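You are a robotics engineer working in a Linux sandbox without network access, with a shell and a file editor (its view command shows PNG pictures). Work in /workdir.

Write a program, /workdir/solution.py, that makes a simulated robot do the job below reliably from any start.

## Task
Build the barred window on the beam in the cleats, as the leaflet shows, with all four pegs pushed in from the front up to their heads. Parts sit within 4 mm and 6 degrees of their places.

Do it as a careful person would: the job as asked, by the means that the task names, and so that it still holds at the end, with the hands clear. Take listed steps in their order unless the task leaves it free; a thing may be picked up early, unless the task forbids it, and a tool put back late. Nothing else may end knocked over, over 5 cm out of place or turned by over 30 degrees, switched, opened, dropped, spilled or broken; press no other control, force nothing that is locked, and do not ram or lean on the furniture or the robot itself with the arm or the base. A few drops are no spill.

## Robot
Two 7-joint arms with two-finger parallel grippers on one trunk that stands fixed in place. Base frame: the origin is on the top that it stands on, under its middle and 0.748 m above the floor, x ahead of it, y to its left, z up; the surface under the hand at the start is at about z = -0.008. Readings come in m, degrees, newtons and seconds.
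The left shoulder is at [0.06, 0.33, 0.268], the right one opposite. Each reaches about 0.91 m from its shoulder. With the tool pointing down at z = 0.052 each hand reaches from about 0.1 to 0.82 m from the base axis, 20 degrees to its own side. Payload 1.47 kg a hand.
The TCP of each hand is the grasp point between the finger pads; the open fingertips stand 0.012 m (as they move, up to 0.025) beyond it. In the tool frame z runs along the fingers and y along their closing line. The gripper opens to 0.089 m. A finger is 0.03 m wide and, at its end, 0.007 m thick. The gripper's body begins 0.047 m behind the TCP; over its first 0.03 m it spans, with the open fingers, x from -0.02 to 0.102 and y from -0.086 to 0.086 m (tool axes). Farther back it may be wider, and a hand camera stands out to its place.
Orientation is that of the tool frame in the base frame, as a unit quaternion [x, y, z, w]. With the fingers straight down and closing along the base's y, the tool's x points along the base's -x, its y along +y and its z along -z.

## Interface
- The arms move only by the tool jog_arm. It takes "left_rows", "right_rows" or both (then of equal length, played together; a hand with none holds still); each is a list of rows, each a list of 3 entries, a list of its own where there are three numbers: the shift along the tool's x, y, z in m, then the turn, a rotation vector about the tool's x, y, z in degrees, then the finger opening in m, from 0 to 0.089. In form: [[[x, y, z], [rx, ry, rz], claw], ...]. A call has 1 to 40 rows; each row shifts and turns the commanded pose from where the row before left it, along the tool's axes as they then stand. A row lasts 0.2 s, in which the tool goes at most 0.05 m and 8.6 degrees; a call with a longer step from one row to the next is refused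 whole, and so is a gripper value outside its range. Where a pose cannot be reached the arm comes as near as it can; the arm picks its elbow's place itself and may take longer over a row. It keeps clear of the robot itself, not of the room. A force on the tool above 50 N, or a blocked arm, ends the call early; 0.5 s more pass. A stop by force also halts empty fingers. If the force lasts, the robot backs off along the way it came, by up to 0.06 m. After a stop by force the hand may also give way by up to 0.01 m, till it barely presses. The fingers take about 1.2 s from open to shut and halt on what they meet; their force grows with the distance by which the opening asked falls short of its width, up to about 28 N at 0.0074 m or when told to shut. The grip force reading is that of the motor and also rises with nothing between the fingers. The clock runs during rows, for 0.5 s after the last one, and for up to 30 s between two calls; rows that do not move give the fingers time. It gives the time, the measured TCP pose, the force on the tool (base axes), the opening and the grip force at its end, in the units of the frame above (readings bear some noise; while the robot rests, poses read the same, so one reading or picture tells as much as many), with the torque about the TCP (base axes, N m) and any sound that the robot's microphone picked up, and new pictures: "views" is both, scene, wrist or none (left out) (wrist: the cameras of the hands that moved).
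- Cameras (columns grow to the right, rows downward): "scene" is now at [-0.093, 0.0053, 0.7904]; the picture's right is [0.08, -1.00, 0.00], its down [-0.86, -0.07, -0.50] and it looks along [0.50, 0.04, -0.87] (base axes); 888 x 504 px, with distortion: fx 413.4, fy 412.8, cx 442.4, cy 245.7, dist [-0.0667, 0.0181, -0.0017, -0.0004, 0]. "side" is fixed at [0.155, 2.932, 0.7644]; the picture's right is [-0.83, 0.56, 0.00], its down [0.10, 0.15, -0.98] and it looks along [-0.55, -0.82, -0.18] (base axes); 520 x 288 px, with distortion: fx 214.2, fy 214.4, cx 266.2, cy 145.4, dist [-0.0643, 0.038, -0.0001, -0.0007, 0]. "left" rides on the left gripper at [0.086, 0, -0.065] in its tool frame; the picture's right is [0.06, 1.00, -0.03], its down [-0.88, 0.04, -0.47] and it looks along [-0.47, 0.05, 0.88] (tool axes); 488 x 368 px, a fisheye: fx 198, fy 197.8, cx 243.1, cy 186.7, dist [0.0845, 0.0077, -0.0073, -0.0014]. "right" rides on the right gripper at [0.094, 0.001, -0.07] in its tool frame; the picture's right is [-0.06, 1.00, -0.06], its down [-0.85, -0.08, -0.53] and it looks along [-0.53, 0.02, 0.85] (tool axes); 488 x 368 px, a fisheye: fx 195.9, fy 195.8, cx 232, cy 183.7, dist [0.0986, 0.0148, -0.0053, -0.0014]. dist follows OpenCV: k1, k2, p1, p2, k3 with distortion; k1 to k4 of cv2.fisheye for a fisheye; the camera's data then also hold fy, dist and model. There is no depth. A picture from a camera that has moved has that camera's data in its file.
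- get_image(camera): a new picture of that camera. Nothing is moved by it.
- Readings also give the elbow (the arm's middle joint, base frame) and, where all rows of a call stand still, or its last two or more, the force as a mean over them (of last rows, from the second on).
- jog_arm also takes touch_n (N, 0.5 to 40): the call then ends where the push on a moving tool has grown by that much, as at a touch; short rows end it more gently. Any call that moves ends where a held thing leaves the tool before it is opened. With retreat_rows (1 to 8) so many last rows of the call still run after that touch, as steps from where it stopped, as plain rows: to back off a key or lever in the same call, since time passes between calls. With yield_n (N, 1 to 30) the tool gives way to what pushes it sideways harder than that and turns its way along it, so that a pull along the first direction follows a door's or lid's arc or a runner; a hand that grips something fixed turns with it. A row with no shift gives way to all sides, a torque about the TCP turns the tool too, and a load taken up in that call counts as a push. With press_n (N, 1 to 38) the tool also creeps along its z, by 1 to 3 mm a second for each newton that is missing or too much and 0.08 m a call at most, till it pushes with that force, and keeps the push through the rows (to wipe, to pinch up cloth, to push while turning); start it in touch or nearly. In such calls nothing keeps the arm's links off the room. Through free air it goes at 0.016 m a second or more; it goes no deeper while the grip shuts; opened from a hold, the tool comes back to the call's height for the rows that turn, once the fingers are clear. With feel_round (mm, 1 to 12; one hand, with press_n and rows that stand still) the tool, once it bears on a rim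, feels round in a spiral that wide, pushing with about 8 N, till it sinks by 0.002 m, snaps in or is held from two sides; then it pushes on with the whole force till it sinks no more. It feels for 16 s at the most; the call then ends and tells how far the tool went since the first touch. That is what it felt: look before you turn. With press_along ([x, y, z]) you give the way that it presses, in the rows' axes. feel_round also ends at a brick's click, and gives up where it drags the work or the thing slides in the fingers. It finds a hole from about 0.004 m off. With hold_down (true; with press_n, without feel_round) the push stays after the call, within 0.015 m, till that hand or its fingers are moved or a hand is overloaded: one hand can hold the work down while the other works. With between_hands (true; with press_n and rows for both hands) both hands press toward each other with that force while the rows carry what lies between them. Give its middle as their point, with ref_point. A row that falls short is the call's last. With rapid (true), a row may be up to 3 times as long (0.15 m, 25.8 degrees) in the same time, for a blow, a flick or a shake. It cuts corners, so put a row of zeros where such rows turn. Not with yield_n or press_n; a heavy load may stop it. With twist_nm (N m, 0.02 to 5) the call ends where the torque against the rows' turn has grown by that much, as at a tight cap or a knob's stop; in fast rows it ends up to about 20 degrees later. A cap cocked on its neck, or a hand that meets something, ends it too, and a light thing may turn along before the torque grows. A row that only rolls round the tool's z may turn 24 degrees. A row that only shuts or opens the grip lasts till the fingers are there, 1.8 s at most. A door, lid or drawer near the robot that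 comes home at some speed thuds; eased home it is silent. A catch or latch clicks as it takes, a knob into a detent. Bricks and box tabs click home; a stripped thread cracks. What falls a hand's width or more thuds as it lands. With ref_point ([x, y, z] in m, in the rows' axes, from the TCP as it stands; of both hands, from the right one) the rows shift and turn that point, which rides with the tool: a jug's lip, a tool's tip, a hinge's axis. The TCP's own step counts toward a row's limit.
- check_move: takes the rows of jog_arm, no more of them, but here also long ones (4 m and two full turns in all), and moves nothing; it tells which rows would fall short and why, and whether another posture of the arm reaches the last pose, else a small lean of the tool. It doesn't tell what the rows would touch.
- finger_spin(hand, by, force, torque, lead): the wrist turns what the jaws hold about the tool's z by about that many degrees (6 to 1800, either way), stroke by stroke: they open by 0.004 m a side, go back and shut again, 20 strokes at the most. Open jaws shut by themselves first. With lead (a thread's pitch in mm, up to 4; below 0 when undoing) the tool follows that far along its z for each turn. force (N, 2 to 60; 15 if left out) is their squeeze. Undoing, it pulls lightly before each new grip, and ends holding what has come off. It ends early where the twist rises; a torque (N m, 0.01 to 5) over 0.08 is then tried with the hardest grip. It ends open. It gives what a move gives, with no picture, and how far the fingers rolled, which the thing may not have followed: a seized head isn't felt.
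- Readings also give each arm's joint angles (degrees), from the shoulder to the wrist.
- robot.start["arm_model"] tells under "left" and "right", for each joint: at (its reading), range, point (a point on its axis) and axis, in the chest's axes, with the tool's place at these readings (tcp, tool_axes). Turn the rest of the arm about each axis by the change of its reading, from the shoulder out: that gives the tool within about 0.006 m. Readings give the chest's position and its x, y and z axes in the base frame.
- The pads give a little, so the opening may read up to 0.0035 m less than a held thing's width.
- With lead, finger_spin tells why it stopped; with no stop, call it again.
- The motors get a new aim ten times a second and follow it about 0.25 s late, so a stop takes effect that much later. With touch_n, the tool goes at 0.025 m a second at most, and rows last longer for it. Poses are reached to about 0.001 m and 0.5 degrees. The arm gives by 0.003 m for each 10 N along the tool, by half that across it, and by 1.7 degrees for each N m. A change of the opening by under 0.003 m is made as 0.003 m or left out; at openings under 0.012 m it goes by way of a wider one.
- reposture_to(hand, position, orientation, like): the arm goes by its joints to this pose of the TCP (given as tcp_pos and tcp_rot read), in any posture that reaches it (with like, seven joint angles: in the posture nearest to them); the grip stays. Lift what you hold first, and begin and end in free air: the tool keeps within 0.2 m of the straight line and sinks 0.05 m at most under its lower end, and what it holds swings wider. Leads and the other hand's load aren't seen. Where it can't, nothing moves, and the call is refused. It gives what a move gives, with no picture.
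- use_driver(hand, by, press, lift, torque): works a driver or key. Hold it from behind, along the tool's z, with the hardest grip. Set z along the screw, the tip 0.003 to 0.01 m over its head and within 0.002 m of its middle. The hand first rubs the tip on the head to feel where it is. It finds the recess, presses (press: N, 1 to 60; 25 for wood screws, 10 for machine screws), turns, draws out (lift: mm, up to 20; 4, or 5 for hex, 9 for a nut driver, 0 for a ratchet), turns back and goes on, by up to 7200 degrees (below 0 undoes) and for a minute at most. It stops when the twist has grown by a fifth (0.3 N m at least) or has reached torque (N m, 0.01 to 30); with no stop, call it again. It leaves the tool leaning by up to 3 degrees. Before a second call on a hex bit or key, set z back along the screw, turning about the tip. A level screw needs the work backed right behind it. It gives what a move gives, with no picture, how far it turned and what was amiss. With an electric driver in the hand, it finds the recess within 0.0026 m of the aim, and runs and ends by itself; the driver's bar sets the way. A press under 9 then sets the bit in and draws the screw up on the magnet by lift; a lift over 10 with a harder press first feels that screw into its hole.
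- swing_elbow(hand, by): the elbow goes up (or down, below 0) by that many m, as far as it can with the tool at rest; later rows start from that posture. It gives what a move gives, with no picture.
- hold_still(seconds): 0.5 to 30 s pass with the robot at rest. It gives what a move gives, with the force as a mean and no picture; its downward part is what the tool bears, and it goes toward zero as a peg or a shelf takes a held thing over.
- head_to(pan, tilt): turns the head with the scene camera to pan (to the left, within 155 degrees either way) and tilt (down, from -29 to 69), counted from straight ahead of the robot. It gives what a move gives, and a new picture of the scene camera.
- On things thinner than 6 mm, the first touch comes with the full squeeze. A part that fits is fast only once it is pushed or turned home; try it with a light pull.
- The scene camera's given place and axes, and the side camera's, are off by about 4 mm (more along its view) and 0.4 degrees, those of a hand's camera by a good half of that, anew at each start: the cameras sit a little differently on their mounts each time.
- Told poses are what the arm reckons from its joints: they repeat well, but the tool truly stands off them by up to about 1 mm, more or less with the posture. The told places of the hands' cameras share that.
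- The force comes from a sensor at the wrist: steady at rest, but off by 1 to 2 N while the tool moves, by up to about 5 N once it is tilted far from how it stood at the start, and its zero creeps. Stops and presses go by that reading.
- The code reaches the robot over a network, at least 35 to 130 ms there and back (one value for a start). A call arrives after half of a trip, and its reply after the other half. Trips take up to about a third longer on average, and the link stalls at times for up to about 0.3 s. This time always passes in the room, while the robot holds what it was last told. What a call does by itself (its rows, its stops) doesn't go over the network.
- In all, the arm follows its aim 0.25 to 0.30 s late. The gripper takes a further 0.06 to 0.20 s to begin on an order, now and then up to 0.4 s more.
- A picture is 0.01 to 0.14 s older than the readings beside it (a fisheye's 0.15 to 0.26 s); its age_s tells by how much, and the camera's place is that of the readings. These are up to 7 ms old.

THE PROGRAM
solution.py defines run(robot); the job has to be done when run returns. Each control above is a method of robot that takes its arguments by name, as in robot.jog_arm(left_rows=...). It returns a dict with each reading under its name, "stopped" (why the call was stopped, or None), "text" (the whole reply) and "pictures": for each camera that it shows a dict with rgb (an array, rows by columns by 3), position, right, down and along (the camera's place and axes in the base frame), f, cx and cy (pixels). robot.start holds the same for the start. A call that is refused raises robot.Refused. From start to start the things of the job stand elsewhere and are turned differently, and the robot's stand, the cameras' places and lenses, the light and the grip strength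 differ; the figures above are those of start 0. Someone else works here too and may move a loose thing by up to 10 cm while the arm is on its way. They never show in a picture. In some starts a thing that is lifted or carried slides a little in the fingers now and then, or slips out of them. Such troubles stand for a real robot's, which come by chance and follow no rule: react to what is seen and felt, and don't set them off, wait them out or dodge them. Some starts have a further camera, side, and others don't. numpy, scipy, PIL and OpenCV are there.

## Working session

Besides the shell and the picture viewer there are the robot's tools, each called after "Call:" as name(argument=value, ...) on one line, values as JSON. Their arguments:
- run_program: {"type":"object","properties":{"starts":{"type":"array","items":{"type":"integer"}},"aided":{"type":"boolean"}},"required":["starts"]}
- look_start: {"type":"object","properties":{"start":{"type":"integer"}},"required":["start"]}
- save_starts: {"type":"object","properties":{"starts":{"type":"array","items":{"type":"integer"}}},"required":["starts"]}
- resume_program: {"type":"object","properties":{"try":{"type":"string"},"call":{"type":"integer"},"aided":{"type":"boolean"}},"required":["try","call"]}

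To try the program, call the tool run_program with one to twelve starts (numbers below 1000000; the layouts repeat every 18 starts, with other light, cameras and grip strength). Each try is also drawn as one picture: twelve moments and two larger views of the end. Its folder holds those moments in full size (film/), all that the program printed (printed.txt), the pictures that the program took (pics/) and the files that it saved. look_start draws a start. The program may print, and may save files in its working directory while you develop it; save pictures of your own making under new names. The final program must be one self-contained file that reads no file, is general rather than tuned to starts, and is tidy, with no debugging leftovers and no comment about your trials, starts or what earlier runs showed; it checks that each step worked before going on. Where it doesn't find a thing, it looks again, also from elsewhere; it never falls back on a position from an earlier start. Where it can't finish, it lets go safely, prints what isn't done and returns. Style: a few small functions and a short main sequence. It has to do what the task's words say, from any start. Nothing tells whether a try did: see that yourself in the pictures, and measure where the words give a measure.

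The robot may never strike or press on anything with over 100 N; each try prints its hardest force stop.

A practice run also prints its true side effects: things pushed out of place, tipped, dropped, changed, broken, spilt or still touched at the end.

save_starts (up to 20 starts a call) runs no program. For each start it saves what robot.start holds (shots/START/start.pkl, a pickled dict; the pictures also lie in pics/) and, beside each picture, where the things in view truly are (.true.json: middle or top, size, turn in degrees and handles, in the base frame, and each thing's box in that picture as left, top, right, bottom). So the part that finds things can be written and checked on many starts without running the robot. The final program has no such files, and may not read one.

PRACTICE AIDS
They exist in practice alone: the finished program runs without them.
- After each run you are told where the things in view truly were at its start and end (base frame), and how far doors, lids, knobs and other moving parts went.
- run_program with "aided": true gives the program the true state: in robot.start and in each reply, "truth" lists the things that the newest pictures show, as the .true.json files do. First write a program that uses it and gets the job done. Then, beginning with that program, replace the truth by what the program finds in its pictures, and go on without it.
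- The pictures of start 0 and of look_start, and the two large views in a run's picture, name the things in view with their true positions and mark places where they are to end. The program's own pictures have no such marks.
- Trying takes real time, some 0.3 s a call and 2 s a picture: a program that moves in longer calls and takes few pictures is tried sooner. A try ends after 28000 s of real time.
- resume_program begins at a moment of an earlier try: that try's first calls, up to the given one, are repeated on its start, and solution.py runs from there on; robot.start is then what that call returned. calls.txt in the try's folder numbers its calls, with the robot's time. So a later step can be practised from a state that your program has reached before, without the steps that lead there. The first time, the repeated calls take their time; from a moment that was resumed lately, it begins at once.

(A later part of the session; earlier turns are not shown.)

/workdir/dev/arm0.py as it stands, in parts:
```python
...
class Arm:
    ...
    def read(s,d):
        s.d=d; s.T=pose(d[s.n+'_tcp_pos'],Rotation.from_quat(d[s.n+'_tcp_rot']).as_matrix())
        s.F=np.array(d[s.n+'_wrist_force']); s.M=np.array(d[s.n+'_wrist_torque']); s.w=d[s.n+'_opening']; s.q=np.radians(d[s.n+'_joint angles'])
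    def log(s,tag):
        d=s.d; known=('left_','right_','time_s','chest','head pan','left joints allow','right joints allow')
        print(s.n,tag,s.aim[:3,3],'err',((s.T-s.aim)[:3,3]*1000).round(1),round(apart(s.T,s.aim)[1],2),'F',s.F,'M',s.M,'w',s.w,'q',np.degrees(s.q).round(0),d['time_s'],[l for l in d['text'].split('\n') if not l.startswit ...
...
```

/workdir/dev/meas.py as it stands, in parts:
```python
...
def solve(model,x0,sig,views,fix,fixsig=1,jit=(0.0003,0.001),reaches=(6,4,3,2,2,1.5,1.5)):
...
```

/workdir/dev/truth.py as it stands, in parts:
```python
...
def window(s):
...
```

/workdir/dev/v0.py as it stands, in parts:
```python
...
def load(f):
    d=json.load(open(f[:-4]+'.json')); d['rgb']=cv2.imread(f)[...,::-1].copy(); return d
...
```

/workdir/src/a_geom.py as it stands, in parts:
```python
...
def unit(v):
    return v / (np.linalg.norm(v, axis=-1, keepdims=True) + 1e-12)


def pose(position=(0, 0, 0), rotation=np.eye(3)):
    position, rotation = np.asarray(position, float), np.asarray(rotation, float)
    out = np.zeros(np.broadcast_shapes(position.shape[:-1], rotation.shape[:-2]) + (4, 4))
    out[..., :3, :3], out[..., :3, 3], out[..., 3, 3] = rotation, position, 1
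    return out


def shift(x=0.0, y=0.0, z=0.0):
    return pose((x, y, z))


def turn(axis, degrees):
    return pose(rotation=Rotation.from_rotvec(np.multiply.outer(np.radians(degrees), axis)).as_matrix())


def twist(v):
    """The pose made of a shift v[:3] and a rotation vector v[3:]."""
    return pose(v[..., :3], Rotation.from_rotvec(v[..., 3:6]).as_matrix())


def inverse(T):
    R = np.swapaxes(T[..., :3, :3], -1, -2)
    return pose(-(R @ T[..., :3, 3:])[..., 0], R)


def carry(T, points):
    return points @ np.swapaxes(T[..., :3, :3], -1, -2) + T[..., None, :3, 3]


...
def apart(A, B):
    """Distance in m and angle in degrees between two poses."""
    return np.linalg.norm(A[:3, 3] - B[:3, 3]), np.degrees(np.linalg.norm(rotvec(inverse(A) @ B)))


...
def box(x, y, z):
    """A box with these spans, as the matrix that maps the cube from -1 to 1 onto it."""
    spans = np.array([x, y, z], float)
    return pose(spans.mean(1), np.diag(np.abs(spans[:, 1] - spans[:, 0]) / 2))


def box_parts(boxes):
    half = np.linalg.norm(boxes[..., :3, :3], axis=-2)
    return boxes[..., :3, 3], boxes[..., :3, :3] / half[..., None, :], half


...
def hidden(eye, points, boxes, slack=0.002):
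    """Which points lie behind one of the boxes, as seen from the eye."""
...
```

View /workdir/tmp/a.png

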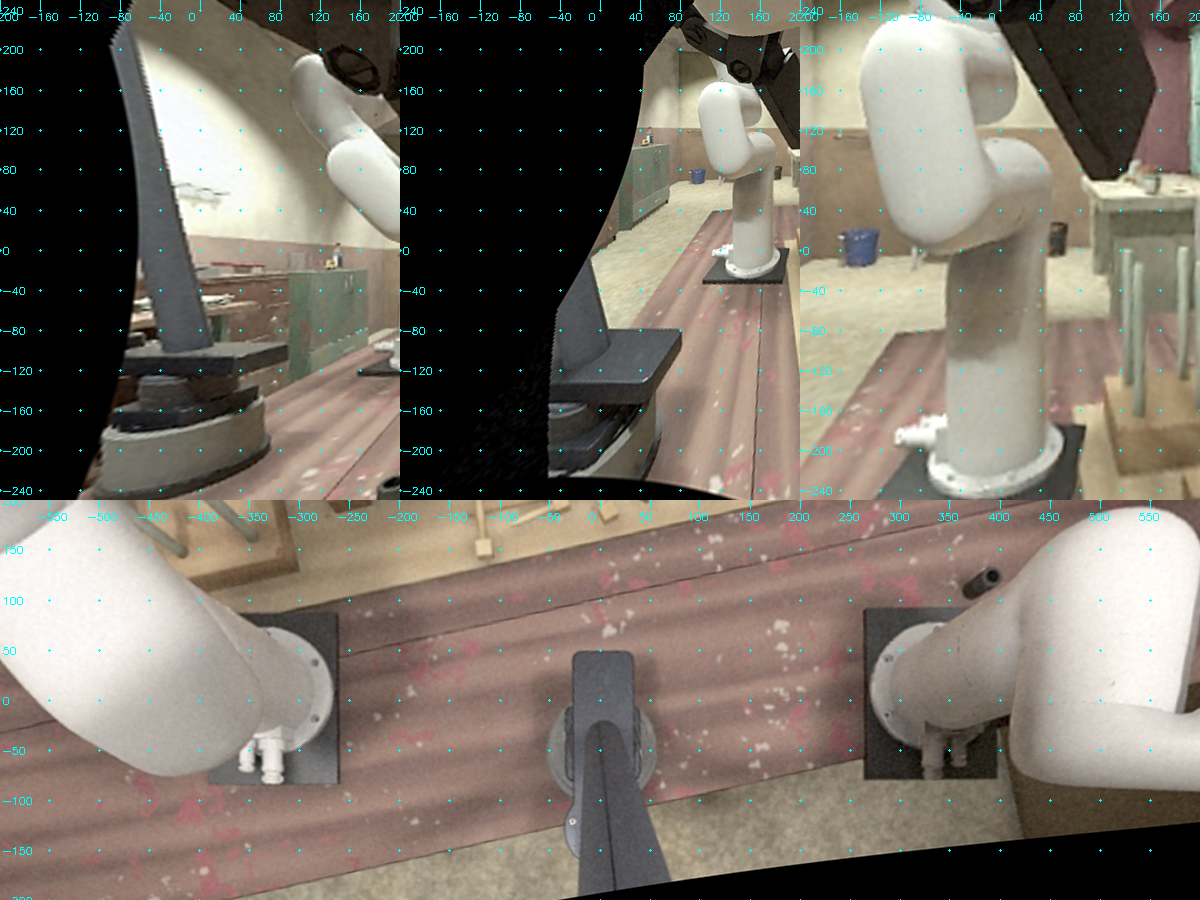

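```bash
cd /workdir; cat > src/c_shapes.py <<'E'


# ---------------------------------------------------------------- the kit
# An edge sample is a row of: point, tangent, the normals of its two faces, and a radius. With a radius,
# the point lies on the axis of a round thing and stands for that thing's outline.

def samples(points, tangents, face_a, face_b, radius=0.0):
    columns = np.broadcast_arrays(points, tangents, face_a, face_b)
    return np.column_stack([*columns, np.broadcast_to(radius, len(points))])


def line(a, b, face_a, face_b, radius=0.0):
    a, b = np.array(a, float), np.array(b, float)
    count = int(np.sqrt(np.linalg.norm(b - a)) * 30) + 1
    return samples(a + (np.arange(count)[:, None] + 0.5) / count * (b - a), unit(b - a), face_a, face_b, radius)


def block_edges(solid):
    centre, _, half = box_parts(solid)
    rows = []
    for (u, v, w), i, j in product([(X, Y, Z), (Y, Z, X), (Z, X, Y)], SIDES, SIDES):
        middle = centre + half * (i * v + j * w)
        rows.append(line(middle - half * u, middle + half * u, i * v, j * w))
    return np.vstack(rows)


def rod_edges(a, b, radius):
    return np.vstack([line(a, b, 0 * X, 0 * X, side * radius) for side in SIDES])


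def ring_edges(centre, normal, radius, hole=True, count=10):
    angles = (np.arange(count)[:, None] + 0.5) * 2 * np.pi / count
    radial = np.cos(angles) * X + np.sin(angles) * np.cross(normal, X)
    return samples(centre + radius * radial, np.cross(normal, radial), normal, normal if hole else radial)


def oblong_edges(centre, normal, x, y):
    corners = [centre + i * x * X + j * y * Y for i, j in ((1, 1), (-1, 1), (-1, -1), (1, -1))]
    return np.vstack([line(a, b, normal, normal) for a, b in zip(corners, corners[1:] + corners[:1])])


SIDES = (-1, 1)
BAR_X = 0.043 * (np.arange(6) - 2.5)
POST_X = 0.165


def beam_shape(half, face, back):
    """A beam with its holes in the face at this height."""
    solid, out = box((-half, half), (-0.025, 0.025), (face, back)), np.sign(face - back) * Z
    edges = [block_edges(solid)] + [ring_edges(x * X + face * Z, out, 0.006) for x in BAR_X]
    edges += [oblong_edges(i * POST_X * X + face * Z, out, 0.0127, 0.0087) for i in SIDES]
    edges += [ring_edges(i * POST_X * X + j * 0.025 * Y + face * Z - 0.016 * out, j * Y, 0.0042)
              for i, j in product(SIDES, SIDES)]
    return edges, [solid]


def post_shape():
    solids = [box((-0.018, 0.018), (-0.025, 0.025), (-0.075, 0.075))]
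    solids += [box((-0.0125, 0.0125), (-0.0085, 0.0085), (k * 0.075, k * 0.105)) for k in SIDES]
    edges = [block_edges(solids[0])] + [oblong_edges(k * 0.105 * Z, k * Z, 0.0103, 0.0063) for k in SIDES]
    edges += [line((i * 0.0125, j * 0.0085, k * 0.076), (i * 0.0125, j * 0.0085, k * 0.101), i * X, j * Y)
              for i, j, k in product(SIDES, repeat=3)]
    edges += [ring_edges(j * 0.0085 * Y + k * 0.091 * Z, j * Y, 0.0044, count=6) for j, k in product(SIDES, SIDES)]
    return edges, solids


def bar_shape():
    edges = [rod_edges(0 * Z, k * 0.092 * Z, 0.006) for k in SIDES]
    edges += [ring_edges(k * 0.096 * Z, k * Z, 0.004, hole=False) for k in SIDES]
    return edges, [box((-0.006, 0.006), (-0.006, 0.006), (-0.096, 0.096))]


def collar_shape():
    edges = [rod_edges(-0.022 * Z, 0.022 * Z, 0.01)]
    edges += [ring_edges(k * 0.022 * Z, k * Z, 0.01, hole=False, count=14) for k in SIDES]
    edges += [ring_edges(k * 0.022 * Z, k * Z, 0.007, count=6) for k in SIDES]
    return edges, [box((-0.01, 0.01), (-0.01, 0.01), (-0.022, 0.022))]


def strap_shape():
    solid = box((-0.128, 0.128), (-0.0125, 0.0125), (-0.003, 0.003))
    return [block_edges(solid)] + [ring_edges(x * X + k * 0.003 * Z, k * Z, 0.0068)
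                                   for x, k in product(BAR_X, SIDES)], [solid]


def peg_shape():
    solids = [box(*[(-0.008, 0.008)] * 3), box((-0.004, 0.004), (0.008, 0.056), (-0.004, 0.004))]
    return [block_edges(solids[0]), rod_edges(0.009 * Y, 0.028 * Y, 0.004), rod_edges(0.028 * Y, 0.046 * Y, 0.004),
            rod_edges(0.0505 * Y, 0.0515 * Y, 0.0032)], solids


SHAPES = {kind: (np.vstack(edges), np.array(solids)) for kind, (edges, solids) in {
    "beam": beam_shape(0.225, 0.04, 0), "top beam": beam_shape(0.205, -0.02, 0.02), "post": post_shape(),
    "bar": bar_shape(), "collar": collar_shape(), "strap": strap_shape(), "peg": peg_shape()}.items()}

FURNITURE = np.array(
    [box((-1.5, 1.5), (-1, 1), (-0.1, -0.009)),                                               # bench
     box((-0.437, 0.437), (-0.126, 0.2), (-0.05, 0)),                                         # board
     box((-0.415, -0.288), (-0.095, 0.095), (0, 0.04)),                                       # bar rack
     box((0.287, 0.422), (0.053, 0.113), (0, 0.028)),                                         # post rack
     box((-0.11, 0.11), (-0.077, -0.067), (0, 0.004))]                                        # peg rail
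    + [box((i * 0.205, i * 0.238), (-0.039, 0.039), (0, 0.03)) for i in SIDES]                # cleats
    + [box((i * x, i * (x + 0.01)), (0.147, 0.183), (0, 0.014))                               # strap rests
       for i, x in product(SIDES, (0.061, 0.23))]
    + [box((x - 0.004, x + 0.004), (y - 0.004, y + 0.004), (0, 0.014))                        # collar pins
       for x, y in product((0.315, 0.385), (-0.015, -0.08))])
LEAFLET = shift(0, 0.21, 0) @ turn(X, -20) @ box((-0.3, 0.3), (0, 0.2), (0, 0.32))


class Part:
    """A part of the kit, at the kit's scale, where it is believed to be."""

    def __init__(self, kind, at, scale):
        self.kind, self.pose, self.scale = kind, at, scale

    @property
    def centre(self):
        return self.pose[:3, 3]

    @property
    def edges(self):
        return SHAPES[self.kind][0] * np.r_[[self.scale] * 3, [1] * 9, self.scale]

    @property
    def solids(self):
        return np.diag([self.scale] * 3 + [1]) @ SHAPES[self.kind][1]

    def boxes(self):
        return self.pose @ self.solids

    def cores(self):
        """Boxes just inside the part, which hide what lies behind it."""
        slim = 0.65 if self.kind in ("bar", "collar") else 0.9
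        half = box_parts(self.solids)[2]
        return self.boxes() * np.pad(np.where(half > 0.02, 1 - 0.001 / half, slim), ((0, 0), (0, 1)),
                                     constant_values=1)[:, None]
E
cat > src/d_vision.py <<'E'


# ---------------------------------------------------------------- seeing

class View:
    """A picture of a hand camera, with the boxes of the hands that stand in it."""

    def __init__(self, picture, arm, hands):
        self.picture, self.arm, self.hands = picture, arm, hands
        self.told = camera_pose(picture)
        self.image = cv2.GaussianBlur(picture["rgb"].astype(np.float32), (0, 0), 0.7)

    @property
    def eye(self):
        return self.told @ twist(self.arm.camera_error)

    def pixels(self, local):
        """Where points given in the camera's frame appear, and whether they are in the picture."""
        lens, (k1, k2, k3, k4) = self.picture, map(float, self.picture["dist"])
        off_axis = np.sqrt(local[..., 0] ** 2 + local[..., 1] ** 2) + 1e-9
        angle = np.arctan2(off_axis, local[..., 2])
        square = angle * angle
        gain = angle * (1 + square * (k1 + square * (k2 + square * (k3 + square * k4)))) / off_axis
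        u, v = lens["f"] * gain * local[..., 0] + lens["cx"], lens["fy"] * gain * local[..., 1] + lens["cy"]
        rows, columns = self.image.shape[:2]
        return np.stack([u, v], -1), (angle < 1.12) & (u > 4) & (v > 4) & (u < columns - 5) & (v < rows - 5)

    def project(self, points):
        return self.pixels(carry(inverse(self.eye), points))

    def match(self, part, eye, cores, reach):
        """Pairs the part's visible edge samples with picture edges up to reach pixels off.

        Gives the points, each one's offset in pixels, that offset's slope in space, and the edge's strength.
        """
        edges, own_eye = part.edges, (inverse(part.pose) @ eye)[:3, 3]
        sight = unit(own_eye - edges[:, :3])
        facing = np.maximum((edges[:, 6:9] * sight).sum(1), (edges[:, 9:12] * sight).sum(1)) > 0.12
        points = carry(part.pose, edges[:, :3] + edges[:, 12:] * unit(np.cross(edges[:, 3:6], sight)))
        uv, inside = self.pixels(carry(inverse(eye), points))
        seen = inside & (facing | (edges[:, 12] != 0)) & ~hidden(eye[:3, 3], points, np.vstack([cores, self.hands]))
        points, uv, tangents = points[seen], uv[seen], edges[seen, 3:6] @ part.pose[:3, :3].T
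        if not seen.any():
            return points, np.zeros(0), points, np.zeros(0)
        flow = (self.pixels(carry(inverse(eye), points[:, None] + 1e-5 * np.eye(3)))[0] - uv[:, None]) / 1e-5
        along = unit((tangents[:, None] @ flow)[:, 0])
        across, steps = along[:, ::-1] * (1, -1), np.arange(-reach - 1, reach + 1.1, 0.5)
        lines = uv[:, None] + steps[:, None] * across[:, None]
        colours = sum(cv2.remap(self.image, (lines + k * along[:, None]).astype(np.float32), None, cv2.INTER_CUBIC)
                      for k in (-1, 0, 1)) / 3
        change = np.linalg.norm(colours[:, 2:] - colours[:, :-2], axis=2) / (colours.mean((1, 2))[:, None] + 15)
        before, here, after = change[:, :-2], change[:, 1:-1], change[:, 2:]
        peaks = np.where((here >= before) & (here >= after), np.minimum(here / 0.2, 1.5), 0)
        best = np.arange(len(uv)), np.argmax(peaks * np.exp(-(steps[2:-2] / reach) ** 2), 1)
        offsets = steps[2:-2][best[1]] + ((before - after) / np.minimum(before - 2 * here + after, -1e-6))[best] / 4
        return points, offsets, (flow @ across[..., None])[..., 0], np.clip(2 * peaks[best] - 0.4, 0, 1)


def camera_pose(picture):
    axes = np.column_stack([picture["right"], picture["down"], picture["along"]])
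    return pose(picture["position"], Rotation.from_matrix(axes).as_matrix())


def levers(frame, points, slopes):
    """How offsets change when the points are shifted along and turned about the frame's axes."""
    return np.hstack([slopes @ frame[:3, :3], np.cross(points - frame[:3, 3], slopes) @ frame[:3, :3]])


def spread(mm, degrees):
    return np.r_[np.broadcast_to(mm, 3) / 1000, np.radians(np.broadcast_to(degrees, 3))] + 1e-7


def fit(free, views, others=(), reaches=(3, 2, 1.5, 1.5), calibrate=False):
    """Moves parts onto the pictures' edges by least squares; gives the share of each one's edges that is seen.

    free lists (part, frame, spread): how far the part may shift along and turn about that frame's axes.
    Each view may be a little off its told place. To calibrate is to fit the kit's scale and the hand
    cameras' mounting errors too.
    """
    arms = list({view.arm.name: view.arm for view in views}.values()) if calibrate else []
    sigma = np.array([item[2] for item in free] + [spread(0.4, 0.07)] * len(views) + [spread(2.5, 0.3)] * len(arms)
                     + [[0.05 if calibrate else 1e-7] * 6])
    state = np.zeros_like(sigma)
    for k, arm in enumerate(arms, len(free) + len(views)):
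        state[k] = arm.camera_error
    first = [(part.pose, part.scale) for part, _, _ in free]
    for reach in reaches:
        cores = np.vstack([part.cores() for part in [item[0] for item in free] + list(others)])
        found = []
        for (i, (part, frame, _)), (j, view) in product(enumerate(free), enumerate(views, len(free))):
            eye = view.eye @ twist(state[j])
            points, offsets, slopes, strengths = view.match(part, eye, cores, reach)
            J = np.zeros((len(points),) + state.shape)
            J[:, i], J[:, j] = levers(frame, points, slopes), -levers(eye, points, slopes)
            J[:, -1, 0] = ((points - part.centre) * slopes).sum(1)
            if calibrate:
                J[:, len(free) + len(views) + arms.index(view.arm)] = J[:, j]
            found.append((J.reshape(len(J), state.size), offsets, strengths, np.full(len(J), i)))
        J, offsets, strengths, owner = map(np.concatenate, zip(*found))
        misses = offsets
        for _ in range(5):
            weighted = J.T * strengths / (1 + (4 * misses / reach) ** 2) / 0.5 ** 2
            step = np.linalg.solve(weighted @ J + np.diag(sigma.ravel() ** -2),
                                   weighted @ offsets - (state / sigma ** 2).ravel())
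            misses = offsets - J @ step
        state += step.reshape(state.shape)
        for (part, frame, _), (at, scale), change in zip(free, first, state):
            part.pose, part.scale = frame @ twist(change) @ inverse(frame) @ at, scale * (1 + state[-1, 0])
        for k, arm in enumerate(arms, len(free) + len(views)):
            arm.camera_error = state[k].copy()
    hits = strengths * (np.abs(misses) < 0.8)
    return [hits[owner == i].sum() / ((owner == i).sum() + 5) for i in range(len(free))]


def spot_beam(view, height=0.043, grain=0.0015):
    """The best match in a view for the beam's row of dark holes, as (score, beam)."""
    grid = np.stack(np.meshgrid(np.arange(0.05, 0.7, grain), np.arange(-0.7, 0.7, grain), [height], indexing="ij"), -1)
    uv, inside = view.project(grid[:, :, 0])
    flat = np.log(cv2.remap(view.image[..., 0], uv.astype(np.float32), None, cv2.INTER_LINEAR) + 8)
    dark = cv2.GaussianBlur(cv2.morphologyEx(flat, cv2.MORPH_BLACKHAT, np.ones((17, 17))), (0, 0), 2.5) * inside
    blobs = np.argwhere((dark == cv2.dilate(dark, np.ones((13, 13)))) & (dark > 0.2))
    blobs = blobs[np.argsort(-dark[tuple(blobs.T)])[:400]]
    run = (blobs[None] - blobs[:, None]) / np.ptp(BAR_X)
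    i, j = np.nonzero((np.abs(np.linalg.norm(run, axis=2) * grain - 0.96) < 0.13) & (run[..., 1] < 0))
    if not len(i):
        return 0, None
    middle, run = (blobs[i] + blobs[j]) / 2, run[i, j]

    def shade(xs, y=0.0):
        at = middle[:, None] + np.array(xs)[:, None] * run[:, None] + y * (run[:, ::-1] * (1, -1))[:, None]
        return cv2.remap(flat, at[..., ::-1].astype(np.float32), None, cv2.INTER_LINEAR)

    holes = np.r_[BAR_X, -POST_X, POST_X]
    around = np.min([shade(holes + 0.021), shade(holes - 0.021), shade(holes, 0.016), shade(holes, -0.016)], 0)
    scores = np.clip(around - shade(holes), -0.3, 0.6).mean(1)
    k = np.argmax(scores)
    scale = np.linalg.norm(run[k]) * grain
    at = shift(*(grid[0, 0, 0, :2] + middle[k] * grain), height - 0.04 * scale)
    return scores[k], Part("beam", at @ turn(Z, np.degrees(np.arctan2(run[k, 1], run[k, 0]))), scale)
E
cat > tmp/t.py <<'E'
exec(''.join(open('/workdir/src/'+f).read() for f in ('a_geom.py','c_shapes.py','d_vision.py')))
import sys,pickle,time; sys.path.insert(0,'dev'); import truth
np.set_printoptions(precision=2,suppress=True,linewidth=160)
class A:
    def __init__(s,n): s.name=n; s.camera_error=np.zeros(6)
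for s in range(36):
    d=pickle.load(open(f'shots/{s}/start.pkl','rb')); W,sc,a=truth.window(s)
    vs=[View(d['pictures'][h],A(h),np.zeros((0,4,4))) for h in ('left','right')]
    t=time.time(); r=[spot_beam(v) for v in vs]; t1=time.time()-t
    b=max(r,key=lambda x:x[0])[1]
    o=[(round(float(x[0]),2),None if x[1] is None else round(float(apart(x[1].pose,W)[0]),3)) for x in r]
    t=time.time(); q=fit([(b,pose(b.centre),spread(20,(0,0,5)))],vs,reaches=(6,4,3,2,1.5),calibrate=True)
    print(s,o,round(t1,2),round(time.time()-t,2),np.array(q),(b.centre-W[:3,3])*1000,round(b.scale/sc,3))
E
python3 tmp/t.py
```

```text
0 [(0.6, 0.008), (0.6, 0.007)] 0.1 0.02 [0.84] [ 1.36  3.01 -3.  ] 1.002
1 [(0.6, 0.002), (0.21, 0.153)] 0.06 0.01 [0.86] [-0.08 -0.28 -3.86] 1.003
2 [(0.58, 0.005), (0.6, 0.009)] 0.07 0.02 [0.81] [-0.43  0.41  0.02] 0.998
3 [(0.6, 0.005), (0.59, 0.005)] 0.07 0.02 [0.77] [ 0.71  0.52 -5.6 ] 1.012
4 [(0.6, 0.006), (0.6, 0.006)] 0.07 0.02 [0.88] [-0.37 -0.03 -3.17] 0.998
5 [(0.6, 0.002), (0.52, 0.004)] 0.08 0.01 [0.82] [ 2.05 -0.69 -0.62] 0.997
6 [(0.6, 0.006), (0.32, 0.213)] 0.07 0.01 [0.85] [-0.28  0.13  0.71] 0.991
7 [(0.6, 0.005), (0.46, 0.011)] 0.06 0.01 [0.84] [-0.65 -0.88 -0.14] 1.005
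8 [(0.6, 0.01), (0.6, 0.005)] 0.06 0.01 [0.83] [-1.81 -0.39  2.93] 1.0
9 [(0.6, 0.005), (0.6, 0.005)] 0.07 0.02 [0.85] [-1.38 -0.46 -2.69] 1.008
10 [(0.6, 0.002), (0.34, 0.205)] 0.06 0.01 [0.87] [-0.09  1.05 -0.01] 0.993
11 [(0.6, 0.006), (0.6, 0.007)] 0.06 0.02 [0.9] [-0.91  0.58  0.54] 0.998
12 [(0.21, 0.115), (0.6, 0.007)] 0.06 0.01 [0.85] [-2.36  0.31 -2.3 ] 1.005
13 [(0.6, 0.007), (0.6, 0.006)] 0.08 0.02 [0.86] [-1.76  0.2   3.64] 0.995
14 [(0.6, 0.008), (0.6, 0.01)] 0.05 0.01 [0.85] [ 2.34  1.19 -6.14] 1.009
15 [(0.6, 0.009), (0.6, 0.006)] 0.06 0.02 [0.92] [-3.32  1.18  4.39] 0.997
16 [(0.6, 0.007), (0.34, 0.004)] 0.07 0.02 [0.78] [-0.62 -3.07 -1.75] 1.003
17 [(0.6, 0.003), (0.36, 0.198)] 0.07 0.01 [0.89] [-1.12  0.31 -4.04] 1.007
18 [(0.6, 0.006), (0.6, 0.011)] 0.06 0.01 [0.87] [-1.78  0.2  -3.36] 1.009
19 [(0.55, 0.005), (0.6, 0.002)] 0.06 0.02 [0.81] [-1.02  1.4   0.05] 1.003
20 [(0.6, 0.006), (0.6, 0.01)] 0.1 0.02 [0.79] [ 0.38  1.67 -2.66] 1.002
21 [(0.6, 0.006), (0.6, 0.005)] 0.06 0.02 [0.81] [-2.72  0.21 -2.37] 1.003
22 [(0.58, 0.005), (0.36, 0.202)] 0.06 0.01 [0.86] [-1.6   3.97  6.04] 0.982
23 [(0.6, 0.002), (0.6, 0.003)] 0.06 0.01 [0.85] [0.01 2.75 3.11] 0.995
24 [(0.6, 0.005), (0.38, 0.212)] 0.06 0.01 [0.85] [0.85 0.24 3.13] 0.997
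25 [(0.6, 0.003), (0.4, 0.003)] 0.08 0.01 [0.87] [-0.35 -0.57 -2.42] 1.001
26 [(0.6, 0.005), (0.6, 0.006)] 0.06 0.01 [0.8] [-1.21 -0.14 -1.85] 0.999
27 [(0.6, 0.005), (0.6, 0.004)] 0.06 0.02 [0.85] [-1.32 -1.23 -2.47] 0.997
28 [(0.6, 0.005), (0.32, 0.202)] 0.07 0.02 [0.85] [-3.9   0.9  -4.69] 1.012
29 [(0.6, 0.008), (0.59, 0.007)] 0.06 0.02 [0.81] [1.34 0.89 0.54] 0.998
30 [(0.6, 0.005), (0.6, 0.008)] 0.07 0.02 [0.79] [ 0.12  0.67 -3.87] 0.999
31 [(0.6, 0.007), (0.6, 0.009)] 0.06 0.02 [0.86] [-0.81  0.77 -0.12] 0.996
32 [(0.6, 0.007), (0.6, 0.009)] 0.07 0.01 [0.92] [ 0.23 -0.6   2.73] 0.996
33 [(0.6, 0.007), (0.41, 0.007)] 0.07 0.02 [0.81] [-1.23  2.22 -0.57] 0.999
34 [(0.6, 0.005), (0.17, 0.052)] 0.08 0.02 [0.76] [-1.74  0.98 -4.43] 1.004
35 [(0.58, 0.003), (0.6, 0.001)] 0.07 0.02 [0.87] [-0.11  0.23  0.95] 0.999
```

```bash
cd /workdir && ls -la . src dev runs && cat src/a_geom.py src/b_kin.py
```

```text
.:
total 52
drwxr-xr-x  9 agent agent  4096 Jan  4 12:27 .
drwxr-xr-x 22 root  root   4096 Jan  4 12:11 ..
drwxr-xr-x  2 agent agent  4096 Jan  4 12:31 dev
drwxr-xr-x  2 agent agent  4096 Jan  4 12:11 pics
drwxr-xr-x  6 agent agent  4096 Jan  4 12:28 runs
drwxr-xr-x 40 agent agent  4096 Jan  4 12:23 shots
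-rw-r--r--  1 agent agent 12517 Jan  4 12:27 solution.py
drwxr-xr-x  2 agent agent  4096 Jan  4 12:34 src
drwxr-xr-x  3 agent agent  4096 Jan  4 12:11 start0
drwxr-xr-x  2 agent agent  4096 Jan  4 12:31 tmp

dev:
total 36
drwxr-xr-x 2 agent agent 4096 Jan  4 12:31 .
drwxr-xr-x 9 agent agent 4096 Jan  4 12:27 ..
-rw-r--r-- 1 agent agent 2780 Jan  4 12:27 arm0.py
-rw-r--r-- 1 agent agent 3186 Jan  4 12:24 base.py
-rw-r--r-- 1 agent agent 4187 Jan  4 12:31 meas.py
-rw-r--r-- 1 agent agent  860 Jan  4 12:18 mont.py
-rw-r--r-- 1 agent agent 1732 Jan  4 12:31 truth.py
-rw-r--r-- 1 agent agent 1932 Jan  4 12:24 v0.py

runs:
total 24
drwxr-xr-x 6 agent agent 4096 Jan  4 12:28 .
drwxr-xr-x 9 agent agent 4096 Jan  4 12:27 ..
drwxr-xr-x 3 agent agent 4096 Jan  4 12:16 002_start12
drwxr-xr-x 4 agent agent 4096 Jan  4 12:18 003_start12
drwxr-xr-x 4 agent agent 4096 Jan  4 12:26 005_start12
drwxr-xr-x 4 agent agent 4096 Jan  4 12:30 006_start12

src:
total 36
drwxr-xr-x 2 agent agent 4096 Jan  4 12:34 .
drwxr-xr-x 9 agent agent 4096 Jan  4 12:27 ..
-rw-r--r-- 1 agent agent 4351 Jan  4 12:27 a_geom.py
-rw-r--r-- 1 agent agent 3776 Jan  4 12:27 b_kin.py
-rw-r--r-- 1 agent agent 6304 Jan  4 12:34 c_shapes.py
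-rw-r--r-- 1 agent agent 8078 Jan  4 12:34 d_vision.py
"""Builds the barred window: posts, bars, collars and straps, top beam, pegs.

Parts are found by matching edge models to the hand cameras' pictures. Poses are 4x4 matrices in the
base frame. The window's frame lies under the middle of the bottom beam: x to the right along it,
y to the back, z up.
"""
from itertools import product

import cv2
import numpy as np
from scipy.spatial.transform import Rotation

X, Y, Z = np.eye(3)


class Trouble(Exception):
    """A step did not work as planned."""


# ---------------------------------------------------------------- poses and boxes

def unit(v):
    return v / (np.linalg.norm(v, axis=-1, keepdims=True) + 1e-12)


def pose(position=(0, 0, 0), rotation=np.eye(3)):
    position, rotation = np.asarray(position, float), np.asarray(rotation, float)
    out = np.zeros(np.broadcast_shapes(position.shape[:-1], rotation.shape[:-2]) + (4, 4))
    out[..., :3, :3], out[..., :3, 3], out[..., 3, 3] = rotation, position, 1
    return out


def shift(x=0.0, y=0.0, z=0.0):
    return pose((x, y, z))


def turn(axis, degrees):
    return pose(rotation=Rotation.from_rotvec(np.multiply.outer(np.radians(degrees), axis)).as_matrix())


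def twist(v):
    """The pose made of a shift v[:3] and a rotation vector v[3:]."""
    return pose(v[..., :3], Rotation.from_rotvec(v[..., 3:6]).as_matrix())


def inverse(T):
    R = np.swapaxes(T[..., :3, :3], -1, -2)
    return pose(-(R @ T[..., :3, 3:])[..., 0], R)


def carry(T, points):
    return points @ np.swapaxes(T[..., :3, :3], -1, -2) + T[..., None, :3, 3]


def rotvec(R):
    return Rotation.from_matrix(R[..., :3, :3]).as_rotvec()


def apart(A, B):
    """Distance in m and angle in degrees between two poses."""
    return np.linalg.norm(A[:3, 3] - B[:3, 3]), np.degrees(np.linalg.norm(rotvec(inverse(A) @ B)))


def lean(axis):
    """Degrees between a direction and straight up."""
    return np.degrees(np.arccos(np.clip(axis[..., 2], -1, 1)))


def densify(way, step=0.045, angle=8.0):
    """Evenly spaced poses along a way, without its first one."""
    out = []
    for A, B in zip(way, way[1:]):
        distance, degrees = apart(A, B)
        count = int(max(distance / step, degrees / angle)) + 1
        share = np.arange(1, count + 1)[:, None] / count
        out.append(pose(A[:3, 3] + share * (B[:3, 3] - A[:3, 3]),
                        A[:3, :3] @ Rotation.from_rotvec(share * rotvec(inverse(A) @ B)).as_matrix()))
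    return np.concatenate(out)


def box(x, y, z):
    """A box with these spans, as the matrix that maps the cube from -1 to 1 onto it."""
    spans = np.array([x, y, z], float)
    return pose(spans.mean(1), np.diag(np.abs(spans[:, 1] - spans[:, 0]) / 2))


def box_parts(boxes):
    half = np.linalg.norm(boxes[..., :3, :3], axis=-2)
    return boxes[..., :3, 3], boxes[..., :3, :3] / half[..., None, :], half


def clearance(poses, moving, fixed, enough=0.04):
    """For each pose, the least gap (by separating axes) between the boxes riding on it and fixed ones."""
    ca, Ra, ha = box_parts((poses[:, None] @ moving).reshape(-1, 4, 4))
    cb, Rb, hb = box_parts(fixed)
    reach_a, reach_b = (np.abs(Ra) @ ha[..., None])[..., 0], (np.abs(Rb) @ hb[..., None])[..., 0]
    i, j = np.nonzero((np.abs(ca[:, None] - cb) - reach_a[:, None] - reach_b).max(-1) < enough)
    A, B = Ra[i].transpose(0, 2, 1), Rb[j].transpose(0, 2, 1)
    crossed = np.cross(A[:, :, None], B[:, None]).reshape(-1, 9, 3) + 1e-6 * Z
    axes = np.concatenate([A, B, unit(crossed)], 1)
    gaps = (np.abs(axes @ (cb[j] - ca[i])[..., None]) - np.abs(axes @ Ra[i]) @ ha[i][..., None]
            - np.abs(axes @ Rb[j]) @ hb[j][..., None]).max((1, 2), initial=-1)
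    least = np.full(len(poses), enough)
    np.minimum.at(least, i // len(moving), gaps)
    return least


def hidden(eye, points, boxes, slack=0.002):
    """Which points lie behind one of the boxes, as seen from the eye."""
    if not len(boxes):
        return np.zeros(len(points), bool)
    to_cube = np.linalg.inv(boxes)
    origin = carry(to_cube, eye[None])
    ray = carry(to_cube, points) - origin + 1e-12
    low, high = (-1 - origin) / ray, (1 - origin) / ray
    enter, leave = np.minimum(low, high).max(-1), np.maximum(low, high).min(-1)
    end = 1 - slack / np.linalg.norm(points - eye, axis=1)
    return ((enter < leave) & (enter > 0) & (enter < end)).any(0)


# ---------------------------------------------------------------- arm kinematics

class Chain:
    """Kinematics of one arm, for many postures at once (angles in radians)."""

    def __init__(self, model, chest):
        self.rest = np.radians(model["at"])
        self.low, self.high = np.radians(model["range"]).T
        self.points = carry(chest, np.array(model["point"]))
        self.axes = unit(np.array(model["axis"])) @ chest[:3, :3].T
        self.tool = chest @ pose(model["tcp"], Rotation.from_matrix(np.transpose(model["tool_axes"])).as_matrix())
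        self.shoulder = self.points[0]

    def forward(self, q):
        """The tool's poses, and a point on each joint's axis with that axis."""
        T, points, axes = np.tile(np.eye(4), (len(q), 1, 1)), [], []
        for point, axis, angle in zip(self.points, self.axes, (q - self.rest).T):
            points.append(T[:, :3, :3] @ point + T[:, :3, 3])
            axes.append(T[:, :3, :3] @ axis)
            R = Rotation.from_rotvec(angle[:, None] * axis).as_matrix()
            T = T @ pose(point - R @ point, R)
        return T @ self.tool, np.stack(points, 1), np.stack(axes, 1)

    def strain(self, q):
        """How awkward postures are: joints near their ends, the elbow swung out or stretched."""
        room = np.minimum(q - self.low, self.high - q)
        return ((np.maximum(0, 1 - room / 0.4) ** 2).sum(-1) + 0.5 * q[..., 2] ** 2 + 0.05 * q[..., 4] ** 2
                + np.maximum(0, 1 - (q[..., 3] - 0.4) / 0.5) ** 2)

    def solve(self, q, goals, rounds, relax=0.0):
        """Damped least-squares steps toward the goals; gives the postures and how far they miss."""
        low, high = self.low + 0.06, self.high - 0.06
        for left in range(rounds, -1, -1):
            T, points, axes = self.forward(q)
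            error = np.hstack([goals[..., :3, 3] - T[:, :3, 3], 0.25 * rotvec(goals @ inverse(T))])
            if not left:
                return q, np.linalg.norm(error, axis=1)
            J = np.concatenate([np.cross(axes, T[:, None, :3, 3] - points), 0.25 * axes], 2).transpose(0, 2, 1)
            wish = np.zeros_like(q)
            if relax and left > 4:
                slope = (self.strain(q[:, None] + 1e-3 * np.eye(7)) - self.strain(q)[:, None]) / 1e-3
                wish = np.clip(-relax * slope, -0.2, 0.2)
            for _ in range(2):
                rest = error[..., None] - J @ wish[..., None]
                step = wish + (J.transpose(0, 2, 1) @ np.linalg.solve(
                    J @ J.transpose(0, 2, 1) + 1e-4 * np.eye(6), rest))[..., 0]
                J = J * ~(((q <= low) & (step < 0)) | ((q >= high) & (step > 0)))[:, None]
            q = np.clip(q + step / np.maximum(1, np.abs(step).max(1, keepdims=True) / 0.4), low, high)

    def postures(self, goals):
        """For each goal, easy postures with the wrist wound either way, and their strain (inf: no reach)."""
        away = goals[:, :3, 3] - 0.25 * goals[:, :3, 2] - self.shoulder
        seeds = np.tile(np.radians([0.0, -10, 0, 110, 0, 70, 0]), (len(goals), 2, 1))
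        seeds[..., 0] = (np.arctan2(away[:, 1], away[:, 0]) * np.sign(self.axes[0, 2]))[:, None]
        seeds[..., 6] = np.radians([-100, 100])
        q, miss = self.solve(seeds.reshape(-1, 7), np.repeat(goals, 2, 0), 26, relax=0.25)
        return q.reshape(-1, 2, 7), np.where(miss < 0.001, self.strain(q), np.inf).reshape(-1, 2)

    def follow(self, q, way):
        """The postures along a way from posture q, or None where the arm would fall short."""
        trail = [q[None]]
        for goal in densify(way, 0.05, 12):
            q, miss = self.solve(trail[-1], goal, 3)
            if miss[0] > 0.002:
                return None
            trail.append(q)
        return np.concatenate(trail)
```

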